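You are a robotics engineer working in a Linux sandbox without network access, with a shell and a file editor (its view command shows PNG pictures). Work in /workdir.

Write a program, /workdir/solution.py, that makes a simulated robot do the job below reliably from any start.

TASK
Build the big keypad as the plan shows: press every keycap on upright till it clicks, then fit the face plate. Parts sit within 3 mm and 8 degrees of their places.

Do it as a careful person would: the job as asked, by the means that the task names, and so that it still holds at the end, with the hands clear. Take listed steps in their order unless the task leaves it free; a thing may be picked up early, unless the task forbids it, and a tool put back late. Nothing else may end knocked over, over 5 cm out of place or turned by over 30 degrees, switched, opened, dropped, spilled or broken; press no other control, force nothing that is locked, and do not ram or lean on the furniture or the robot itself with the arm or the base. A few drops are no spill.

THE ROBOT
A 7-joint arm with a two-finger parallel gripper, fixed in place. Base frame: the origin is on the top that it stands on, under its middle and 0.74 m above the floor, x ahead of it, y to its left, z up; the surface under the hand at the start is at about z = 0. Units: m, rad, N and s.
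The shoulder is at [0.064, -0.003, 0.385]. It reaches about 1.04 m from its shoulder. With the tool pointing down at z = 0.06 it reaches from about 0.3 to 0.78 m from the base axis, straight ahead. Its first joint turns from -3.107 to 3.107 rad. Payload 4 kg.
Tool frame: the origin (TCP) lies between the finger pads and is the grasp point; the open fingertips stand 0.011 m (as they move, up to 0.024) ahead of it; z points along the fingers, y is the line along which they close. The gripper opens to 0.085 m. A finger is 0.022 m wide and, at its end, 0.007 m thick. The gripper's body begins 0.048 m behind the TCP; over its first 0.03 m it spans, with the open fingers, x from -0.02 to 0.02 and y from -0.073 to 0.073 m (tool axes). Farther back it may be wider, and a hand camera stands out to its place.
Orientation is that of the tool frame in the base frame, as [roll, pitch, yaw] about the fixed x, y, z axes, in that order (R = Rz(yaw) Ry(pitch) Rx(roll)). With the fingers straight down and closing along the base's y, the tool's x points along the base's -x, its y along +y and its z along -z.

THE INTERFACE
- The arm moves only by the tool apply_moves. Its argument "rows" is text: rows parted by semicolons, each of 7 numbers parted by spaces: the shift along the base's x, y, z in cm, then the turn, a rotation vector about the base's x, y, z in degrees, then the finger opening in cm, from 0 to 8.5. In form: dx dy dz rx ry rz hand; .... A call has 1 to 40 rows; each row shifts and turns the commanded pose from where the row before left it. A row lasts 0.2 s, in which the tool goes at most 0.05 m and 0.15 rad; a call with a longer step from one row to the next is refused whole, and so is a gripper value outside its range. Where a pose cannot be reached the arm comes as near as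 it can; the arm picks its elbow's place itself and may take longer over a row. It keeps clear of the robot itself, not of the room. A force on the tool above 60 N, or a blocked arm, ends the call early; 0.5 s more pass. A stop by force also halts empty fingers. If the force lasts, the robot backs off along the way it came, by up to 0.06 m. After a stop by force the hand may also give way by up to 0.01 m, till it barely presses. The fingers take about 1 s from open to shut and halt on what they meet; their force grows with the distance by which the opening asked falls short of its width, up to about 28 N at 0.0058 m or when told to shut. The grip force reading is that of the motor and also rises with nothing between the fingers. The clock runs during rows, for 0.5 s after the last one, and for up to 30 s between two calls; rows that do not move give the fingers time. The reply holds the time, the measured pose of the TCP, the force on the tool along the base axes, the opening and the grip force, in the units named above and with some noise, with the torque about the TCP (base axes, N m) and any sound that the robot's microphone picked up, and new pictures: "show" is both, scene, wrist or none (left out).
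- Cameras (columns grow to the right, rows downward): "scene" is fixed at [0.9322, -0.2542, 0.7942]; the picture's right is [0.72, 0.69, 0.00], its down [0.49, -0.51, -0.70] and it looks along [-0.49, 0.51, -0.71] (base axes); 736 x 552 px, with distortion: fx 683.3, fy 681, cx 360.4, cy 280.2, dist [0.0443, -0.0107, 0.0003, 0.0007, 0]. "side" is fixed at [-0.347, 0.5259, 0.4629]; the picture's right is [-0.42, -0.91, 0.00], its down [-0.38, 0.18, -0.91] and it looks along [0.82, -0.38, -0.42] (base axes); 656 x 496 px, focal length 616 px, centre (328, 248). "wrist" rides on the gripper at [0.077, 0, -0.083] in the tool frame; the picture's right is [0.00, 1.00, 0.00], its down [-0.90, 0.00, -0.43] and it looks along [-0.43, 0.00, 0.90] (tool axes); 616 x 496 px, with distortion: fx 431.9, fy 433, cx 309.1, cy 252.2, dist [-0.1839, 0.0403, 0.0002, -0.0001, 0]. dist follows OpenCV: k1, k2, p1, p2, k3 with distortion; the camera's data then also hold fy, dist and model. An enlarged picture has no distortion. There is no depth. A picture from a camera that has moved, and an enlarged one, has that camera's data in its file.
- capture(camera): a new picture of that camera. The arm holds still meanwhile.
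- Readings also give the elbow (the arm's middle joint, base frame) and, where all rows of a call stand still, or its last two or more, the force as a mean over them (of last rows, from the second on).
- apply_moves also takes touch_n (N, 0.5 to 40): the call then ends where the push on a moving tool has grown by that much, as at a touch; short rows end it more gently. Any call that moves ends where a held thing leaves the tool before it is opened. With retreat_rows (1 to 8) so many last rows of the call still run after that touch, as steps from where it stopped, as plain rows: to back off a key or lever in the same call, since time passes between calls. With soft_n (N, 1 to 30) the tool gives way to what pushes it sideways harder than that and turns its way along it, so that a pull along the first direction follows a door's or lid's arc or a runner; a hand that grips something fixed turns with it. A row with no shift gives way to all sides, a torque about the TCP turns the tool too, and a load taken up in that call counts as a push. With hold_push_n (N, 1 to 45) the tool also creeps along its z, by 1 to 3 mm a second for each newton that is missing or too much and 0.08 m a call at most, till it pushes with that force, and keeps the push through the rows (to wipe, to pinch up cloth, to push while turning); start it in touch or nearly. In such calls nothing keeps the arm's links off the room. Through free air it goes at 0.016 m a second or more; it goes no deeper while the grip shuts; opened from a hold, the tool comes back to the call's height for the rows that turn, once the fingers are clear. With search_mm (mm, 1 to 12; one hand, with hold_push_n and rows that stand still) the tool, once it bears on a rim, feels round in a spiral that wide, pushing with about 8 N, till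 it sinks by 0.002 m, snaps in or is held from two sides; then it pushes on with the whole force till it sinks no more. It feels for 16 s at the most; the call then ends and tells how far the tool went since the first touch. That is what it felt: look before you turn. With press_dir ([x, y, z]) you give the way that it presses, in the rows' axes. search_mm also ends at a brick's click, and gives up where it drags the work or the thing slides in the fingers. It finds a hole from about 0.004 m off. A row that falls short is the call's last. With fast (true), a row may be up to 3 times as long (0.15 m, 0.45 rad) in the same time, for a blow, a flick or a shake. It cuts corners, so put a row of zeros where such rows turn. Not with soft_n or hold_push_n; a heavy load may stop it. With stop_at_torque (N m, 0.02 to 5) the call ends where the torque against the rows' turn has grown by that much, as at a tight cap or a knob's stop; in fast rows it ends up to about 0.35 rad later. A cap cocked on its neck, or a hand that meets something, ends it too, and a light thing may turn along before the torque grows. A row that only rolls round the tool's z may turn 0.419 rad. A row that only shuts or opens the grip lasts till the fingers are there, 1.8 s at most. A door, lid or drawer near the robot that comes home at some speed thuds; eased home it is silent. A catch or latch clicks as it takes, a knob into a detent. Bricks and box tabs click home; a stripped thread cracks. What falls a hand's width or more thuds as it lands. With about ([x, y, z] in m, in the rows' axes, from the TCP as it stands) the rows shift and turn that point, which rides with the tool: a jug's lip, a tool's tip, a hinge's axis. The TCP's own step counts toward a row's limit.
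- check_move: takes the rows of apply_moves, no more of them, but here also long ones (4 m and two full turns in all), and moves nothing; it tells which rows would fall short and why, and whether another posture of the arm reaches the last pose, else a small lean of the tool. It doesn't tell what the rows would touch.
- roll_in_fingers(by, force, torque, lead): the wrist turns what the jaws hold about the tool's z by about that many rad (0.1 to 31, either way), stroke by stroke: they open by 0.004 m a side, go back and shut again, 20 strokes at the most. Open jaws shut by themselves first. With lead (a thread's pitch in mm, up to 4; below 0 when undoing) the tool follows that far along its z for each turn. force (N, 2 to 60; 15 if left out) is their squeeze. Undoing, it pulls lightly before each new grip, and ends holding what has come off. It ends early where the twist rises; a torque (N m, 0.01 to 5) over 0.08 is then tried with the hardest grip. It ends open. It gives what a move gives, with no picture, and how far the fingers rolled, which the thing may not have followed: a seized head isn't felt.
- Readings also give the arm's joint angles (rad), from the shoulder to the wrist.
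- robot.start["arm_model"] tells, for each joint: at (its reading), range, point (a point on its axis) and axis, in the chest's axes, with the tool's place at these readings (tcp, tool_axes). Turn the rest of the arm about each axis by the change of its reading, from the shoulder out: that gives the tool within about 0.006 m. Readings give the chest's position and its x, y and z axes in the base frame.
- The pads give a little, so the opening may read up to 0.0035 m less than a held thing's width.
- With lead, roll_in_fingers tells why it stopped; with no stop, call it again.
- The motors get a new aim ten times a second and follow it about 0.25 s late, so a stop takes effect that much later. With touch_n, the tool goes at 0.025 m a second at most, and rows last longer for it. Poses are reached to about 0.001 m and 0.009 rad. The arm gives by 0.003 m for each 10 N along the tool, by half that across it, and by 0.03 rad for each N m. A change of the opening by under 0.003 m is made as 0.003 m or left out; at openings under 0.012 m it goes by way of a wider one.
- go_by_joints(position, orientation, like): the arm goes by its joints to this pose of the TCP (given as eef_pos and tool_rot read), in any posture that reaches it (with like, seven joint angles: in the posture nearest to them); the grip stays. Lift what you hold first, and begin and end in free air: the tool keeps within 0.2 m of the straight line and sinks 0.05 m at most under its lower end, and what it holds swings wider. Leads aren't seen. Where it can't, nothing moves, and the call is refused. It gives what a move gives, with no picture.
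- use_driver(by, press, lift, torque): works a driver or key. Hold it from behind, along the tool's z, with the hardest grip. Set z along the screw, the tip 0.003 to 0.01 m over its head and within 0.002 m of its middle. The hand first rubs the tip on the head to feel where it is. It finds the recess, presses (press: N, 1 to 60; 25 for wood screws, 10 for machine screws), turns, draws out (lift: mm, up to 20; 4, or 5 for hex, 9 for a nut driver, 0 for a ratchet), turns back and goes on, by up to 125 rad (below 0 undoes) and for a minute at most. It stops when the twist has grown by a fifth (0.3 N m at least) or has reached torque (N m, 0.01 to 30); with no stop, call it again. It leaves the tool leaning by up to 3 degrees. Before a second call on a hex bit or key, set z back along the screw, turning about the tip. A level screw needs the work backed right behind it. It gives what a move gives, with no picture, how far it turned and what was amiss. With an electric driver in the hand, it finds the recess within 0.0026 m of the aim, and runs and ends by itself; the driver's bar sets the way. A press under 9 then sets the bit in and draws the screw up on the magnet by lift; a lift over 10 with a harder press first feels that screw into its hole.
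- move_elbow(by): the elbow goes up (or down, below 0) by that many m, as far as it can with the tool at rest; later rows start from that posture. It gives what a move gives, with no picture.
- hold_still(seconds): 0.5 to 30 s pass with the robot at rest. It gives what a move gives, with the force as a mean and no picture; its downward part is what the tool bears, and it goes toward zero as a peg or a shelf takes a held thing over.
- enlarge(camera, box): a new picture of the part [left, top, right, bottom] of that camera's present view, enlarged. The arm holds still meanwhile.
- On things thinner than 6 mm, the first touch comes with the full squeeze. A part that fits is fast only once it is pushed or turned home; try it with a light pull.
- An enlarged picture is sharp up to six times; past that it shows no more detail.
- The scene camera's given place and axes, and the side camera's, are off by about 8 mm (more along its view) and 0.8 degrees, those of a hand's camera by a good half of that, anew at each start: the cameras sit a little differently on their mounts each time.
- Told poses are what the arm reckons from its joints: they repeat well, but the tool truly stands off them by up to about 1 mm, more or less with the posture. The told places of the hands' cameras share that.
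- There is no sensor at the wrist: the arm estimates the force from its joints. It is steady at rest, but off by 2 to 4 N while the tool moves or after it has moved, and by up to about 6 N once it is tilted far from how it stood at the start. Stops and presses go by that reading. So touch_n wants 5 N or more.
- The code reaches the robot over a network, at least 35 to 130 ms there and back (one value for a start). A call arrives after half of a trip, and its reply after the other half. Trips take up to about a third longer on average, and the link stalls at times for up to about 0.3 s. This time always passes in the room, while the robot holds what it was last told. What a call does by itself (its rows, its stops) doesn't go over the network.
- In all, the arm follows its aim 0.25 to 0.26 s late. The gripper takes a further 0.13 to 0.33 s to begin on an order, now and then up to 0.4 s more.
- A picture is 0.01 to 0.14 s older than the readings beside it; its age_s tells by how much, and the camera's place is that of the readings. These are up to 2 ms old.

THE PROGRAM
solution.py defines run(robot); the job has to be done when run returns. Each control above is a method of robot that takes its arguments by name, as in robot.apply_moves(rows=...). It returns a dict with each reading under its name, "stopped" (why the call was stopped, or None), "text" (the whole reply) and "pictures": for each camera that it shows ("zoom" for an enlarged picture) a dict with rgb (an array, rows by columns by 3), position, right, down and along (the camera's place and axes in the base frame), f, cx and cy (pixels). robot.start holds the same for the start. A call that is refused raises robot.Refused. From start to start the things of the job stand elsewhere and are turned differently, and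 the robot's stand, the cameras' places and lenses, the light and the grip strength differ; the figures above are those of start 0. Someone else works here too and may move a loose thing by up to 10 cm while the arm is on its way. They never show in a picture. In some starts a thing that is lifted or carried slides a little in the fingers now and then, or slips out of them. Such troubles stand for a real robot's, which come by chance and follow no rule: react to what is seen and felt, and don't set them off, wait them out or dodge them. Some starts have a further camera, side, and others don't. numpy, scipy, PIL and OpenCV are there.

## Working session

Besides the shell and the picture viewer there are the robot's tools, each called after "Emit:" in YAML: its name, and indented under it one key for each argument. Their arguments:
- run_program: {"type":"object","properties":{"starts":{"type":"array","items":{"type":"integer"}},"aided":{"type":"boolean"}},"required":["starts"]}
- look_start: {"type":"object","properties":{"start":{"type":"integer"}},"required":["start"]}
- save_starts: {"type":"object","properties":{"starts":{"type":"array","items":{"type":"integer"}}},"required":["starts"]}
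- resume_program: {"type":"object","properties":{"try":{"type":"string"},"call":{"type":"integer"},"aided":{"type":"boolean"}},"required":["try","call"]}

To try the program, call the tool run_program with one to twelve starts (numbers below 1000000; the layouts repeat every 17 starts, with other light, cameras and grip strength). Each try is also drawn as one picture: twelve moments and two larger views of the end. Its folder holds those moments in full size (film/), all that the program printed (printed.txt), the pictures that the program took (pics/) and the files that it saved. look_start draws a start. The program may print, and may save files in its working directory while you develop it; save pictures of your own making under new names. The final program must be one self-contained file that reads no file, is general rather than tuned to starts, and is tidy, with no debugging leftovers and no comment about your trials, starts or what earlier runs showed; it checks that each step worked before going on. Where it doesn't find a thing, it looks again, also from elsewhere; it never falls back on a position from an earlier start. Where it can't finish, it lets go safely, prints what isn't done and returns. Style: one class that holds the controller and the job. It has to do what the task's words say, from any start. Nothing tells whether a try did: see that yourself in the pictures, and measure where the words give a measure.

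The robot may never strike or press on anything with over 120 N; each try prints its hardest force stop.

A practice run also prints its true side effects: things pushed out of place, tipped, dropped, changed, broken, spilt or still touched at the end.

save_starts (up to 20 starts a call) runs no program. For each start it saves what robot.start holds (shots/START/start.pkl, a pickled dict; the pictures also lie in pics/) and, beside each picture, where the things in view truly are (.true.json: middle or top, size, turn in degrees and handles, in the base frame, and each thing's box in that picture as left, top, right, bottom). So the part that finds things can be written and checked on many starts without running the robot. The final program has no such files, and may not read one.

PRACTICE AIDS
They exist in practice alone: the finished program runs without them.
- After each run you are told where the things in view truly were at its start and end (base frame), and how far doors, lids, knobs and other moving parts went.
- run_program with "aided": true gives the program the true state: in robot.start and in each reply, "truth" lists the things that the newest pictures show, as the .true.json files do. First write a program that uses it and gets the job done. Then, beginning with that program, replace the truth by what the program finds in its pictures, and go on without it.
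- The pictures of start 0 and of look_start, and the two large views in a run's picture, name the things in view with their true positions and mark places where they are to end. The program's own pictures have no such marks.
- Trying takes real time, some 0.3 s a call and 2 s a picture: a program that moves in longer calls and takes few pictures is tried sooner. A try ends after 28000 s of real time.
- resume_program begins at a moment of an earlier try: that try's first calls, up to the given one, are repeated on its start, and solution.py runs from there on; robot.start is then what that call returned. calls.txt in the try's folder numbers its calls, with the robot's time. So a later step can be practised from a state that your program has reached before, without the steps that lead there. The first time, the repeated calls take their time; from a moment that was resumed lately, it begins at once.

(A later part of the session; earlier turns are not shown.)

```bash
cd /workdir/dev; ls; cat mk.sh; wc -l part1.py part2.py; cat part1.py
```

```text
a1.py
a2.py
a3.py
a4.py
a5.py
a6.py
calls.py
cases.py
chk.py
debug.py
debug_021.py
e1.py
e2.py
e3.py
e4.py
e5.py
e6.py
faces.pkl
feat.py
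feat2.py
geo.py
good_013.py
good_017.py
good_021.py
heldset.py
hull.py
hull2.py
hull3.py
hull4.py
hull5.py
ik.pkl
k1.txt
k2.txt
kin.py
lib.py
lost.py
m1.pkl
m2.pkl
main.py
mk.sh
mont.py
o1.txt
o2.txt
odd.py
part1.py
part1_015.py
part1_021.py
part1_v1.py
part1_v2.py
part1_v3.py
part2.py
part2_015.py
part2_021.py
part2_v1.py
part2_v2.py
part2_v3.py
refine.py
ringview.py
show.sh
slides.py
slides2.py
sock.py
sub.py
t1.py
t10.py
t11.py
t12.py
t13.py
t14.py
t15.py
t16.py
t17.py
t18.py
t19.py
t2.py
t20.py
t21.py
t22.py
t23.py
t24.py
t25.py
t26.py
t27.py
t28.py
t29.py
t3.py
t30.py
t31.py
t32.py
t33.py
t34.py
t4.py
t40.py
t41.py
t42.py
t43.py
t44.py
t45.py
t5.py
t6.py
t7.py
t8.py
t9.py
th0.npy
tip.py
tip2.py
track.pkl
unused.py
xbase.py
cd /workdir/dev; cat part1.py part2.py > main.py; if [ "$1" = final ]; then cp main.py ../solution.py; else cat main.py debug.py | sed "s/^KEY_DROPS, PLATE_DROPS, STOP_AFTER = .*/KEY_DROPS, PLATE_DROPS, STOP_AFTER = ${1:-(), 0, False}/" > ../solution.py; fi; python3 -m py_compile ../solution.py
  679 part1.py
  908 part2.py
 1587 total
"""Build the big keypad: press the twelve keycaps onto their stems, then fit the face plate.

Poses are 4 x 4 matrices and lengths are in metres. The board, the plate and a keycap each have
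their origin in the middle of their upper face, with x to the right, y to the back (up the
legend) and z up. The hand's attitude is told by its heading (the side on which its camera
stands) and its lean (the fingers point that far towards the heading). The arm works with its
elbow swung out to the front of the bench, to stay under the shelves.
"""
from functools import lru_cache
from itertools import accumulate, chain, product
from types import SimpleNamespace

import cv2
import numpy as np
from scipy import ndimage
from scipy.optimize import differential_evolution, least_squares
from scipy.spatial.transform import Rotation

# The plan, back row first, and the pen strokes of the legends (tenths of a millimetre).
PLAN = (("1", "2", "3", "Cancel"), ("4", "5", "6", "Clear"), ("7", "8", "9", "Confirm"))
UNDERLINE = "-69,-102 69,-99"
LEGENDS = {
    "1": "-30,49 37,100 28,5 27,-55",
    "2": "-2,104 48,103 68,78 55,37 -46,-33 47,-51",
    "3": "-39,95 6,113 35,89 31,49 -4,39 41,15 37,-27 2,-49 -43,-28",
    "4": "-27,104 -36,67 -33,4 23,5 | 23,55 30,-55",
    "5": "38,88 -21,92 -22,36 25,32 44,0 33,-28 -2,-47 -32,-23",
    "6": "27,80 1,47 -25,-20 -16,-45 23,-48 42,-10 30,12 -10,21",
    "7": "-25,89 34,70 13,2 10,-52 | -7,30 46,27",
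    "8": "6,21 -35,74 -18,99 32,98 43,66 -41,-11 -28,-58 23,-52 43,-24 8,29",
    "9": "45,23 -2,25 -10,67 14,94 66,94 34,-67",
    "Cancel": "-77,41 -106,40 -114,13 -102,-12 -79,-8 | -35,-5 -57,-4 -54,24 -34,28 -34,-8 | "
              "-16,-14 -14,22 7,19 9,-14 | 55,28 31,22 31,-6 56,-7 | "
              "77,0 90,12 67,15 69,-17 90,-13 | 105,50 104,-18 120,-14",
    "Clear": "-56,52 -92,52 -109,17 -97,-17 -63,-13 | -48,60 -41,-21 -16,-10 | "
             "-19,-1 15,19 -2,34 -19,16 -6,-22 20,-9 | 61,-29 35,-26 38,8 60,11 63,-32 | "
             "92,-27 91,7 113,11",
    "Confirm": "-85,36 -110,35 -119,11 -110,-11 -86,-6 | -64,28 -73,4 -60,-9 -46,7 -55,29 | "
               "-37,-5 -38,23 -18,19 -17,-5 | 5,-4 4,37 16,40 | -2,21 12,21 | 29,32 28,-4 | "
               "49,-11 43,21 61,24 | 79,-6 80,26 99,24 100,-6 | 101,21 121,24 123,-9",
}

# The parts. Rectangles are (x, y, half width, half depth); heights on the board count from its
# green circuit board.
SEATS = {name: (0.042 * (column - 1.5), 0.022 - 0.042 * row)
         for row, names in enumerate(PLAN) for column, name in enumerate(names)}
KEY_FACE, KEY_HEIGHT, TRAY_FLOOR = (0, 0, 0.014, 0.014), 0.015, 0.004
KEY_HALF, SOCKET = np.array([*KEY_FACE[2:], KEY_HEIGHT / 2]), (0, 0, 0.004, 0.004)
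BOARD_WOOD, BOARD_HEIGHT = (0, 0, 0.105, 0.092), 0.0285
CIRCUIT, CIRCUIT_THICKNESS = (0, -0.02, 0.083, 0.062), 0.0016
DOWELS = list(product((-0.093, 0.093), (-0.08, 0.08)))
STEM_TOP, SEATED_TOP, POST_TOP, DOWEL_TOP = 0.0135, 0.0215, 0.009, 0.0285
PLATE, PLATE_THICKNESS = (0, 0, 0.104, 0.09), 0.007
WINDOWS = [(x, y, 0.01525, 0.01525) for x, y in SEATS.values()]
DISPLAY, DISPLAY_HEIGHT = (0, 0.0625, 0.045, 0.013), 0.02

# The hand: boxes (least and greatest corner, tool axes) of one finger, from its pad outwards,
# and of what lies behind the fingers.
FINGERTIP, PAD_HALF_WIDTH = 0.0235, 0.011
FINGER_BOXES = (((-0.011, 0, 0.012), (0.011, 0.007, FINGERTIP)), ((-0.012, 0, -0.015), (0.012, 0.013, 0.012)))
BODY_BOXES = (((-0.02, 0, -0.08), (0.02, 0.062, -0.015)), ((-0.04, 0, -0.2), (0.04, 0.045, -0.08)),
              ((0.04, 0, -0.11), (0.1, 0.025, -0.068)))
WIDE_OPEN, SEAT_OPENING, KEY_PLAY, DISPLAY_PLAY = 0.085, 0.034, 0.01, 0.016
LEANS = np.radians(np.arange(-35, 56, 5))  # at which the hand still clears the table

# The shelves overhang the bench from this far behind the board's middle, this high above it.
SHELF_FRONT, SHELF_HEIGHT, ARM_ROOM = 0.05, 0.65, 0.09

CARRY_HEIGHT = DOWEL_TOP + 0.012  # of a carried thing's underside, above the circuit board
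PLATE_ROOM = PLATE_THICKNESS + 0.006  # a carried plate may sag or slide down
TOUCH, FIRM_TOUCH, PUSHES = 6, 11, (28, 37, 45)
TIPPED = 0.3  # the tilt from which a keycap is first set upright on the table
FINE = 0.00025  # the grain at which a legend is looked at closely
ALL_AXES, LEVEL_AXES, FLAT_AXES = [0, 1, 2, 3, 4, 5], [0, 1, 2, 5], [0, 1, 5]

# Where to look for the parts, in the board's frame: beside it first, then all around.
LOOKOUTS = ((-0.26, 0), (0.28, 0), (0.42, -0.06), (0.02, -0.1), (0.25, -0.2), (-0.2, -0.12),
            (-0.36, 0.08), (0.4, 0.08), (-0.12, 0.06), (0.12, 0.06), (0.05, -0.28))


# ---------------------------------------------------------------- poses

def shift(x=0.0, y=0.0, z=0.0):
    pose = np.eye(4)
    pose[:3, 3] = x, y, z
    return pose


def turn(x=0.0, y=0.0, z=0.0):
    """The pose of a rotation vector."""
    pose = np.eye(4)
    pose[:3, :3] = cv2.Rodrigues(np.array([x, y, z], float))[0]
    return pose


def nudge(pose, amounts, axes=ALL_AXES):
    """The pose, shifted along and turned about some of its own axes (0-2 shift, 3-5 turn)."""
    twist = np.zeros(6)
    twist[axes] = amounts
    return pose @ shift(*twist[:3]) @ turn(*twist[3:])


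def apply(pose, points):
    return np.asarray(points, float) @ pose[:3, :3].T + pose[:3, 3]


def inverse(pose):
    return np.linalg.inv(pose)


def wrap(angle):
    return (angle + np.pi) % (2 * np.pi) - np.pi


def yaw_of(pose):
    return np.arctan2(pose[1, 0], pose[0, 0])


def tilt_of(pose):
    return np.arccos(np.clip(pose[2, 2], -1, 1))


def levelled(pose, height=None):
    x, y, z = pose[:3, 3]
    return shift(x, y, z if height is None else height) @ turn(z=yaw_of(pose))


def difference(start, end):
    """The shift and the rotation vector, in the base's axes, that lead from start to end."""
    return end[:3, 3] - start[:3, 3], Rotation.from_matrix(end[:3, :3] @ start[:3, :3].T).as_rotvec()


def steps(poses, length, angle):
    """The poses with more put between them, so that no step is longer or turns more than given."""
    path = [poses[0]]
    for start, end in zip(poses, poses[1:]):
        move, rotation = difference(start, end)
        count = 1 + int(max(np.linalg.norm(move) / length, np.linalg.norm(rotation) / angle))
        for part in np.arange(1, count + 1) / count:
            path.append(shift(*(start[:3, 3] + part * move)) @ turn(*(part * rotation))
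                        @ shift(*-start[:3, 3]) @ start)
    return path


def close_to(pose, other, distance, angle):
    step, rotation = difference(pose, other)
    return np.linalg.norm(step) <= distance and np.linalg.norm(rotation) <= angle


def apart(pose, other):
    """The distance between two poses, seen from above."""
    return np.linalg.norm(pose[:2, 3] - other[:2, 3])


# ---------------------------------------------------------------- pictures

def make_view(picture, mount=None):
    """A picture with its camera; mount corrects the camera's told pose."""
    told = shift(*picture["position"])
    axes = np.column_stack([picture["right"], picture["down"], picture["along"]])
    told[:3, :3] = Rotation.from_matrix(axes).as_matrix()
    matrix = np.array([[picture["f"], 0, picture["cx"]],
                       [0, picture.get("fy", picture["f"]), picture["cy"]], [0, 0, 1]])
    rgb = np.asarray(picture["rgb"], np.float32)
    return SimpleNamespace(blurred={0: rgb}, size=np.array(rgb.shape[1::-1]), matrix=matrix,
                           dist=np.array(picture.get("dist", np.zeros(5)), float), told=told,
                           camera=told if mount is None else told @ mount)


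def project(view, points):
    """The pixels of points; far outside the picture for those that the lens can't see."""
    x, y, depth = np.moveaxis(apply(inverse(view.camera), points), -1, 0)
    x, y = x / np.maximum(depth, 1e-6), y / np.maximum(depth, 1e-6)
    k1, k2, p1, p2, k3 = view.dist
    r2 = x * x + y * y
    radial = 1 + r2 * (k1 + r2 * (k2 + r2 * k3))
    u = x * radial + 2 * p1 * x * y + p2 * (r2 + 2 * x * x)
    v = y * radial + p1 * (r2 + 2 * y * y) + 2 * p2 * x * y
    pixels = np.stack([u, v], -1) * np.diag(view.matrix)[:2] + view.matrix[:2, 2]
    return np.where((r2 < 2.0)[..., None], pixels, -1e4)


def in_picture(view, pixels, margin=1):
    return np.all((pixels >= margin) & (pixels <= view.size - 1 - margin), axis=-1)


def sample(view, points, step):
    """The colours at a 2-D array of points that lie step apart, and which of them are seen."""
    distance = np.linalg.norm(points.reshape(-1, 3).mean(0) - view.camera[:3, 3])
    pixels_per_step = view.matrix[0, 0] * step / distance
    blur = np.round(0.8 * pixels_per_step) / 2 if pixels_per_step > 1.3 else 0
    if blur not in view.blurred:
        view.blurred[blur] = cv2.GaussianBlur(view.blurred[0], (0, 0), blur)
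    pixels = project(view, points).astype(np.float32)
    colours = cv2.remap(view.blurred[blur], pixels, None, cv2.INTER_LINEAR, borderMode=cv2.BORDER_REPLICATE)
    return colours, in_picture(view, pixels)


def grid(half, step):
    """A square of points in the plane z = 0, in rows of equal y."""
    line = step * np.arange(-round(half / step), round(half / step) + 1)
    x, y = np.meshgrid(line, line)
    return np.stack([x, y, np.zeros_like(x)], -1)


def inside(points, rectangle):
    return np.all(np.abs(points[..., :2] - rectangle[:2]) <= rectangle[2:], axis=-1)


def lattice(halves, step):
    """A block of points, indexed along x, y and z."""
    lines = [step * np.arange(-round(half / step), round(half / step) + 1) for half in halves]
    return np.stack(np.meshgrid(*lines, indexing="ij"), -1)


def meet_plane(eye, directions, height=0.0):
    return eye + directions * ((height - eye[2]) / directions[..., 2])[..., None]


def greenness(rgb):
    return rgb[..., 1] - rgb[..., 0]


def redness(rgb):
    return rgb[..., 0] - rgb[..., 1]


def blueness(rgb):
    return rgb[..., 2] - rgb[..., 0]


def brightness(rgb):
    return rgb[..., :2].max(-1)


def warmth(rgb):
    return np.log((rgb[..., 0] + 20) / (rgb[..., 2] + 20))


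def yellowness(rgb):
    """A hue that shade leaves alone, and by which card differs from wood."""
    return np.log(rgb + 3) @ (-1, 1.7, -0.7)


def standardised(values):
    values = values - values.mean(-1, keepdims=True)
    return values / (np.linalg.norm(values, axis=-1, keepdims=True) + 1e-6)


# ---------------------------------------------------------------- outlines

def outline(rectangle, spacing, corner, hole=False):
    """Rows of a point on a rectangle's edge and the direction that leads off the material."""
    x, y, half_x, half_y = rectangle
    sign = -1 if hole else 1
    rows = []
    for side in (-1, 1):
        rows += [(x + along, y + side * half_y, 0, 0, side * sign, 0)
                 for along in np.linspace(corner - half_x, half_x - corner, int(2 * half_x / spacing))]
        rows += [(x + side * half_x, y + along, 0, side * sign, 0, 0)
                 for along in np.linspace(corner - half_y, half_y - corner, int(2 * half_y / spacing))]
    return np.array(rows)


def walls(pose, rectangle, bottom, top):
    """Points on the sides of a block."""
    rim = outline(rectangle, 0.003, 0)[:, :3]
    heights = np.linspace(top, bottom, 2 + int((top - bottom) / 0.0055))
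    return apply(pose, np.vstack([rim + (0, 0, z) for z in heights]))


def trace_edges(view, pose, edges, quality, reach):
    """Find, within reach of each edge point, where the quality of the colour falls off most."""
    points, normals = edges[:, :3], edges[:, 3:]
    step = max(reach / 12, 0.00006)
    offsets = step * np.arange(-18, 19)
    across = points[:, None] + normals[:, None] * offsets[:, None]
    along = np.cross(normals, (0, 0, 1))[:, None] * 0.0004
    colours, seen = sample(view, apply(pose, np.vstack([across - along, across, across + along])), step)
    profile = quality(colours).reshape(3, len(points), -1).mean(0)
    fall = -ndimage.gaussian_filter1d(profile, 2.0, order=1, axis=1)
    rows, best = np.arange(len(points)), 6 + fall[:, 6:-6].argmax(1)
    before, peak, after = (fall[rows, best + k] for k in (-1, 0, 1))
    offset = offsets[best] + step * np.clip((before - after) / (2 * (before - 2 * peak + after) - 1e-9), -1, 1)
    good = seen.reshape(3, len(points), -1).all((0, 2)) & (peak >= np.maximum(before, after))
    good &= peak > max(0.2 * np.percentile(peak, 80), 0.3)
    found = apply(inverse(view.camera) @ pose, points + normals * offset[:, None])
    return SimpleNamespace(edges=edges[good], sights=found[good])


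def trace_outlines(view, pose, outlines, reach):
    """One trace of several pairs of edges and the quality of colour that ends at them."""
    traces = [trace_edges(view, pose, edges, quality, reach) for edges, quality in outlines]
    return SimpleNamespace(edges=np.vstack([trace.edges for trace in traces]),
                           sights=np.vstack([trace.sights for trace in traces]))


def edge_errors(trace, camera, pose):
    """How far the traced edges lie from where a thing at this pose has them."""
    relative = inverse(pose) @ camera
    found = meet_plane(relative[:3, 3], trace.sights @ relative[:3, :3].T, trace.edges[:, 2])
    return np.sum((found - trace.edges[:, :3]) * trace.edges[:, 3:], axis=1)


def robust_fit(errors, count):
    """The parameters, from zero on, that make most of the errors small beside 1."""
    return least_squares(errors, np.zeros(count), loss="cauchy", x_scale="jac", max_nfev=25, ftol=1e-5).x


def fit_outlines(view, pose, outlines, axes, reaches):
    """Refine a pose by its edges.

    Also gives the edge points that bear it out, and their share of those in the picture.
    """
    for reach in reaches:
        trace = trace_outlines(view, pose, outlines, reach)
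< truncated lines 431-494 >
...]


def fit_board(view, board, reaches, axes, seated, least_share=0.5):
    """Refine the board's pose; None unless enough of its long and short edges bear it out."""
    board, confirmed, share = fit_outlines(view, board, board_outlines(view, board, seated), axes, reaches)
    counts = np.abs(confirmed[:, 3:5]).sum(0)
    return board if share > least_share and counts.min() >= 8 and np.sum(confirmed[:, 2] <= 0) >= 25 else None


def see_board(view, expected, half, seated=()):
    """The pose of the board, if the picture shows it within half of the expected one."""
    board = match_pattern(view, expected, half, greenness, lambda points: board_pattern(points, seated))
    return fit_board(view, board, (0.008, 0.005, 0.003, 0.0015), LEVEL_AXES, seated)


def plate_pattern(points):
    cut_out = np.any([inside(points, rectangle) for rectangle in WINDOWS + [DISPLAY]], axis=0)
    return inside(points, PLATE) & ~cut_out


def fit_plate(view, plate, least_share, with_windows=True):
    """Refine the plate's pose; None unless a share of its edges in the picture bears it out."""
    edges = [outline(PLATE, 0.005, 0.006)]
    if with_windows:
        edges.append(np.vstack([outline(window, 0.006, 0.004, hole=True) for window in WINDOWS]))
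    plate, confirmed, share = fit_outlines(view, plate, [(part, blueness) for part in edges], ALL_AXES,
                                           (0.005, 0.004, 0.0025, 0.0012))
    return plate if share > least_share and len(confirmed) > 70 else None


def see_plate(view, expected, half):
    """The pose of the face plate, if the picture shows it within half of the expected one.

    The rim alone has the last word, as keycaps may hide the edges of the windows.
    """
    plate = fit_plate(view, match_pattern(view, expected, half, blueness, plate_pattern), 0.4)
    by_rim = None if plate is None else fit_plate(view, plate, 0.7, with_windows=False)
    return plate if by_rim is None else by_rim


# ---------------------------------------------------------------- the keycaps

@lru_cache(maxsize=None)
def legend_image(name, blur):
    """A legend's ink in pixels of a tenth of a millimetre, 160 of them to each side of the middle."""
    image = np.zeros((321, 321), np.uint8)
    for strokes, width in ((LEGENDS[name], 19 if name.isdigit() else 7), (UNDERLINE, 12)):
        for stroke in strokes.split("|"):
            corners = np.array([pair.split(",") for pair in stroke.split()], np.int32)
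            cv2.polylines(image, [corners + 160], False, 255, width)
    return cv2.GaussianBlur(image.astype(np.float32), (0, 0), blur * 1e4)


def read_image(image, points, step):
    """The values at points of an image that was taken on a grid."""
    middle = len(image) // 2
    return ndimage.map_coordinates(image, [points[..., 1] / step + middle, points[..., 0] / step + middle],
                                   output=float, order=1, mode="nearest")


def ink_image(view, plane, half, step=FINE, blur=0.0004):
    """How much darker than their surroundings thin lines on a plane are; shadows leave it alone."""
    colours = sample(view, apply(plane, grid(half, step)), step)[0]
    light = cv2.GaussianBlur(colours[..., :2].mean(-1), (0, 0), 0.6)
    size = 2 * int(np.ceil(0.002 / step)) + 1
    paper = cv2.morphologyEx(light, cv2.MORPH_CLOSE, cv2.getStructuringElement(cv2.MORPH_ELLIPSE, (size, size)))
    return cv2.GaussianBlur((paper - light) / (paper + 10), (0, 0), blur / step)


def card_coloured(colours):
    """Where a picture is tan, orange, yellow or leaf green, or so bright that it is washed out."""
    red, green, blue = np.moveaxis(colours + 1, -1, 0)
    tinted = (blue < 0.88 * brightness(colours)) & (blue < 0.92 * red) & (green > 0.3 * red)
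    return tinted | (brightness(colours) > 170)


def face_points(step):
    points = grid(0.0135, step).reshape(-1, 3)
    return points[np.linalg.norm(points, axis=1) <= 0.0132]


@lru_cache(maxsize=None)
def legend_bank(step):
    """Yaws all the way round, and the ink on a face for each legend at each of them."""
    yaws = np.radians(np.arange(0, 360, 10))
    inks = [read_image(legend_image(name, 0.001), apply(turn(z=-yaw), face_points(step)), 1e-4)
            for name, yaw in product(LEGENDS, yaws)]
    return yaws, standardised(np.array(inks, np.float32))


def align_ink(view, pose, axes, points, wanted, trace=None):
    """Refine a face's pose till the ink at its points is as wanted; also gives the likeness."""
    ink, eye = ink_image(view, pose, 0.02), (inverse(pose) @ view.camera)[:3, 3]
    wanted = standardised(wanted)

    def mismatch(amounts):
        sights = apply(nudge(np.eye(4), amounts, axes), points) - eye
        return standardised(read_image(ink, meet_plane(eye, sights), FINE)) - wanted

    def errors(amounts):
        misses = edge_errors(trace, view.camera, nudge(pose, amounts, axes)) if trace else np.zeros(0)
        return np.r_[mismatch(amounts) * 20, misses / 0.00015, amounts / np.array([0.02] * 3 + [0.3] * 3)[axes]]

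    amounts = robust_fit(errors, len(axes))
    return nudge(pose, amounts, axes), 1 - np.sum(mismatch(amounts) ** 2) / 2


def fit_key(view, name, pose, axes, edge_reach=None):
    """Refine a keycap's pose by its legend, and by its edges if asked.

    Also gives a score: by how much the legend matches better than a wrong one might.
    Edges over a side that faces the camera are left out, as the layers of card there mimic them.
    """
    eye = (inverse(pose) @ view.camera)[:3, 3]
    blur = round(np.hypot(0.0005, 0.7 * np.linalg.norm(eye) / view.matrix[0, 0]), 4)
    points, edges = face_points(0.0007), outline(KEY_FACE, 0.0015, 0.003)
    trace = edge_reach and trace_edges(view, pose, edges[facing(edges, eye) < 0.05 * eye[2]], brightness, edge_reach)
    pose, likeness = align_ink(view, pose, axes, points, read_image(legend_image(name, blur), points, 1e-4), trace)
    return pose, likeness - (0.89 if name.isdigit() else 0.8)


def outline_share(view, pose, tolerance):
    """The share of a keycap's outline along which its bright face is seen to end."""
    edges = outline(KEY_FACE, 0.002, 0.003)
    trace = trace_edges(view, pose, edges, brightness, 0.004)
    return np.sum(np.abs(edge_errors(trace, view.camera, pose)) < tolerance) / len(edges)


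def see_keys(view, plane, half):
    """The keycaps whose faces lie about in a plane, within half of its origin, likeliest first."""
    step = 0.00125
    points = grid(half + 0.015, step)
    colours, seen = sample(view, apply(plane, points), step)
    ink = ink_image(view, plane, half + 0.015, step, 0.0006)
    card = cv2.blur(card_coloured(colours).astype(np.float32), (17, 17))
    whole = ndimage.minimum_filter(seen, 23, mode="constant")
    rows, columns = np.nonzero(whole & (card > 0.75) & (cv2.blur(ink, (15, 15)) > 0.012))
    yaws, bank = legend_bank(step)
    across, up = np.rint(face_points(step)[:, :2] / step).astype(int).T

    def likeness(row, column):
        return standardised(ink[row[..., None] + up, column[..., None] + across]) @ bank.T

    scores = np.zeros_like(ink)
    for first in range(0, len(rows), 4000):
        chunk = rows[first:first + 4000], columns[first:first + 4000]
        scores[chunk] = likeness(*chunk).max(1)
    keys = []
    for row, column in np.argwhere((scores > 0.55) & (scores == ndimage.maximum_filter(scores, 9))):
        table = likeness(row, column).reshape(len(LEGENDS), len(yaws))
        for index in np.argsort(-table.max(1))[:3]:
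            name = list(LEGENDS)[index]
            pose = plane @ shift(*points[row, column]) @ turn(z=yaws[table[index].argmax()])
            if outline_share(view, pose, 0.002) > 0.4:
                pose, score = fit_key(view, name, pose, LEVEL_AXES)
                if score > 0 and outline_share(view, pose, 0.001) > 0.45:
                    keys.append(SimpleNamespace(name=name, pose=pose, score=score))
    return distinct(keys)


def distinct(keys):
    """Of readings that share a name or a place, the likeliest."""
    kept = []
    for key in sorted(keys, key=lambda key: -key.score):
        if all(key.name != other.name and apart(key.pose, other.pose) > 0.018 for other in kept):
            kept.append(key)
    return kept


def measure_key(view, name, expected, axes):
    """The exact pose of a keycap that a close picture shows near the expected one, or None."""
    for pitch in (0, 0.3, -0.3, 0.6, -0.6):
        for axis in [axis for axis in axes if axis in (3, 4)] or [3]:
            keys = [key for key in see_keys(view, nudge(expected, [pitch], [axis]), 0.016) if key.name == name]
            if keys:
                pose = fit_key(view, name, keys[0].pose, axes)[0]
                pose = fit_key(view, name, pose, axes, edge_reach=0.001)[0]
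                return fit_key(view, name, pose, axes, edge_reach=0.0005)[0]
    return None


def follow_held_key(view, key, expected, across):
    """The pose of a held keycap, by the ink seen on it before, or None.

    It may have slid between the pads, and swivelled about its axis across them.
    """
    points = grid(0.0125, 0.0005).reshape(-1, 3)
    points = points[read_image(legend_image(key.name, 0.0008), points, 1e-4) > 25]
    wanted = read_image(key.ink, points, FINE)
    fits = []
    for swivel in (0, 0.2, -0.2, 0.4, -0.4, 0.6, -0.6):
        pose = nudge(expected, [swivel], [3 + across])
        scores = cv2.matchTemplate(ink_image(view, pose, 0.027), key.ink, cv2.TM_CCOEFF_NORMED)
        pose = nudge(pose, FINE * (np.array(cv2.minMaxLoc(scores)[3]) - len(scores) // 2), [0, 1])
        for _ in range(3):
            pose, likeness = align_ink(view, pose, LEVEL_AXES + [3 + across], points, wanted)
        fits.append((likeness, pose))
        if likeness > 0.95:
            break
    likeness, pose = max(fits, key=lambda fit: fit[0])
    return pose if likeness > 0.85 else None


# ---------------------------------------------------------------- a keycap that has tipped over

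def covered(view, blocks):
    """The part of a picture that some blocks cover; each is given by points on it."""
    mask = np.zeros(view.size[::-1], np.uint8)
    for points in blocks:
        pixels = np.rint(project(view, points)).astype(np.int32)
        pixels = pixels[in_picture(view, pixels, margin=-2000)]
        if len(pixels):
            cv2.fillConvexPoly(mask, cv2.convexHull(pixels), 1)
    return mask > 0


def stray_card(view, board, wood_warmth, blocks):
    """A picture's votes: 1 where it shows card beside the known blocks, 0 on these, else below 0."""
    colours = cv2.GaussianBlur(view.blurred[0], (0, 0), 0.8)
    washed_out = np.interp(colours[..., 0] / colours[..., 0].max(), (0.8, 0.92), (0, 0.3))
    votes = np.clip((warmth(colours) + washed_out - wood_warmth + 0.25) / 0.08, -1, 1)
    wood = ndimage.maximum_filter(covered(view, [walls(board, BOARD_WOOD, -BOARD_HEIGHT, 0)])
                                  & ~covered(view, [walls(board, CIRCUIT, -CIRCUIT_THICKNESS, 0)]), 3)
    if wood.any():
        hue = yellowness(colours[wood])
        votes[wood] = np.minimum(votes[wood], np.clip((hue - np.median(hue) - 0.025) / 0.04, -0.4, 1))
    return np.where(ndimage.maximum_filter(covered(view, blocks), 3), np.minimum(votes, 0), votes)


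def edge_strength(view):
    light = np.log(cv2.GaussianBlur(view.blurred[0], (0, 0), 0.8) + 20)
    return np.minimum(np.linalg.norm(np.gradient(light, axis=(0, 1)), axis=0).mean(-1) / 0.09, 1)


def tally(views, images, points):
    """For each point of a lattice, the mean of what the views' images hold where they see it."""
    rows = points.reshape(len(points), -1, 3)
    return np.mean([cv2.remap(np.float32(image), np.float32(project(view, rows)), None, cv2.INTER_LINEAR)
                    for view, image in zip(views, images)], axis=0).reshape(points.shape[:-1])


def fit_block(views, votes, middle):
    """The pose near a point at which a keycap's block best fills the card and meets edges, and its score."""
    step, points = 0.001, lattice([0.036] * 3, 0.001) + middle
    card = tally(views, votes, points)
    contours = card + 4 * tally(views, map(edge_strength, views), points)
    mesh = lattice((1, 1, 1), 1 / 3).reshape(-1, 3)
    outwards = np.trunc(1.01 * mesh)
    faces, edges = (np.abs(outwards).sum(1) == count for count in (1, 2))

    def rotations(guesses):
        return Rotation.from_euler("ZYZ", guesses[3:].T).as_matrix()

    def misfit(guesses):
        def mean(volume, part, beyond):
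            places = (mesh * KEY_HALF + outwards * beyond)[part] @ rotations(guesses).transpose(0, 2, 1)
            indices = (places + guesses[:3].T[:, None]) / step + len(points) // 2
            return ndimage.map_coordinates(volume, indices.T, order=1, mode="nearest").mean(0)

        return 0.8 * mean(contours, edges, 0.0016) - mean(contours, edges, -0.0004) - mean(card, faces, -0.001)

    bounds = [(-0.012, 0.012)] * 3 + [(-np.pi, np.pi), (0, 1.7), (-0.9, 0.9)]
    best = differential_evolution(misfit, bounds, strategy="currenttobest1bin", popsize=60, maxiter=80, tol=0.001,
                                  recombination=0.9, seed=0, polish=False, updating="deferred", vectorized=True)
    pose = shift(*(middle + best.x[:3]))
    pose[:3, :3] = rotations(best.x)
    return pose, -best.fun


def legend_side_up(views, middle, names):
    """The pose of a block, turned over if need be so that z points to its legend, not to its socket."""
    step, points = 0.0005, grid(0.0115, 0.0005)
    socket = ndimage.gaussian_filter(np.float32(inside(points, SOCKET)), 2)
    legends = [np.rot90(read_image(legend_image(name, 0.001), points, 1e-4), quarters)
               for name, quarters in product(names, range(4))]

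    def lead(pose):
        face, total = pose @ shift(z=KEY_HEIGHT / 2), 0
        for view in views:
            eye = (inverse(face) @ view.camera)[:3, 3]
            if eye[2] > 0.3 * np.linalg.norm(eye):
                dark = -brightness(sample(view, apply(face, grid(KEY_FACE[2], step)), step)[0])
                likeness = [cv2.matchTemplate(dark, np.float32(mark), cv2.TM_CCOEFF_NORMED).max()
                            for mark in [socket, *legends]]
                total += max(likeness[1:]) ** 3 - likeness[0] ** 3
        return total

    return max((middle, middle @ turn(x=np.pi)), key=lead)


def see_tipped_key(views, votes, place, names):
    """The pose of the middle of a keycap that pictures from all round show tipped near a place, or None."""
    points = lattice((0.16, 0.16, 0.03), 0.003) + place
    card = ndimage.gaussian_filter(tally(views, votes, points), 1.7, mode="nearest")
    peaks = (card > 0.3) & (card == ndimage.maximum_filter(card, 9))
    fits = [fit_block(views, votes, middle) for middle in points[peaks][np.argsort(-card[peaks])[:5]]]
    poses = [legend_side_up(views, pose, names) for pose, score in sorted(fits, key=lambda fit: -fit[1])
             if score > 1.7]
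    return next((pose for pose in poses if tilt_of(pose) > TIPPED), None)
```

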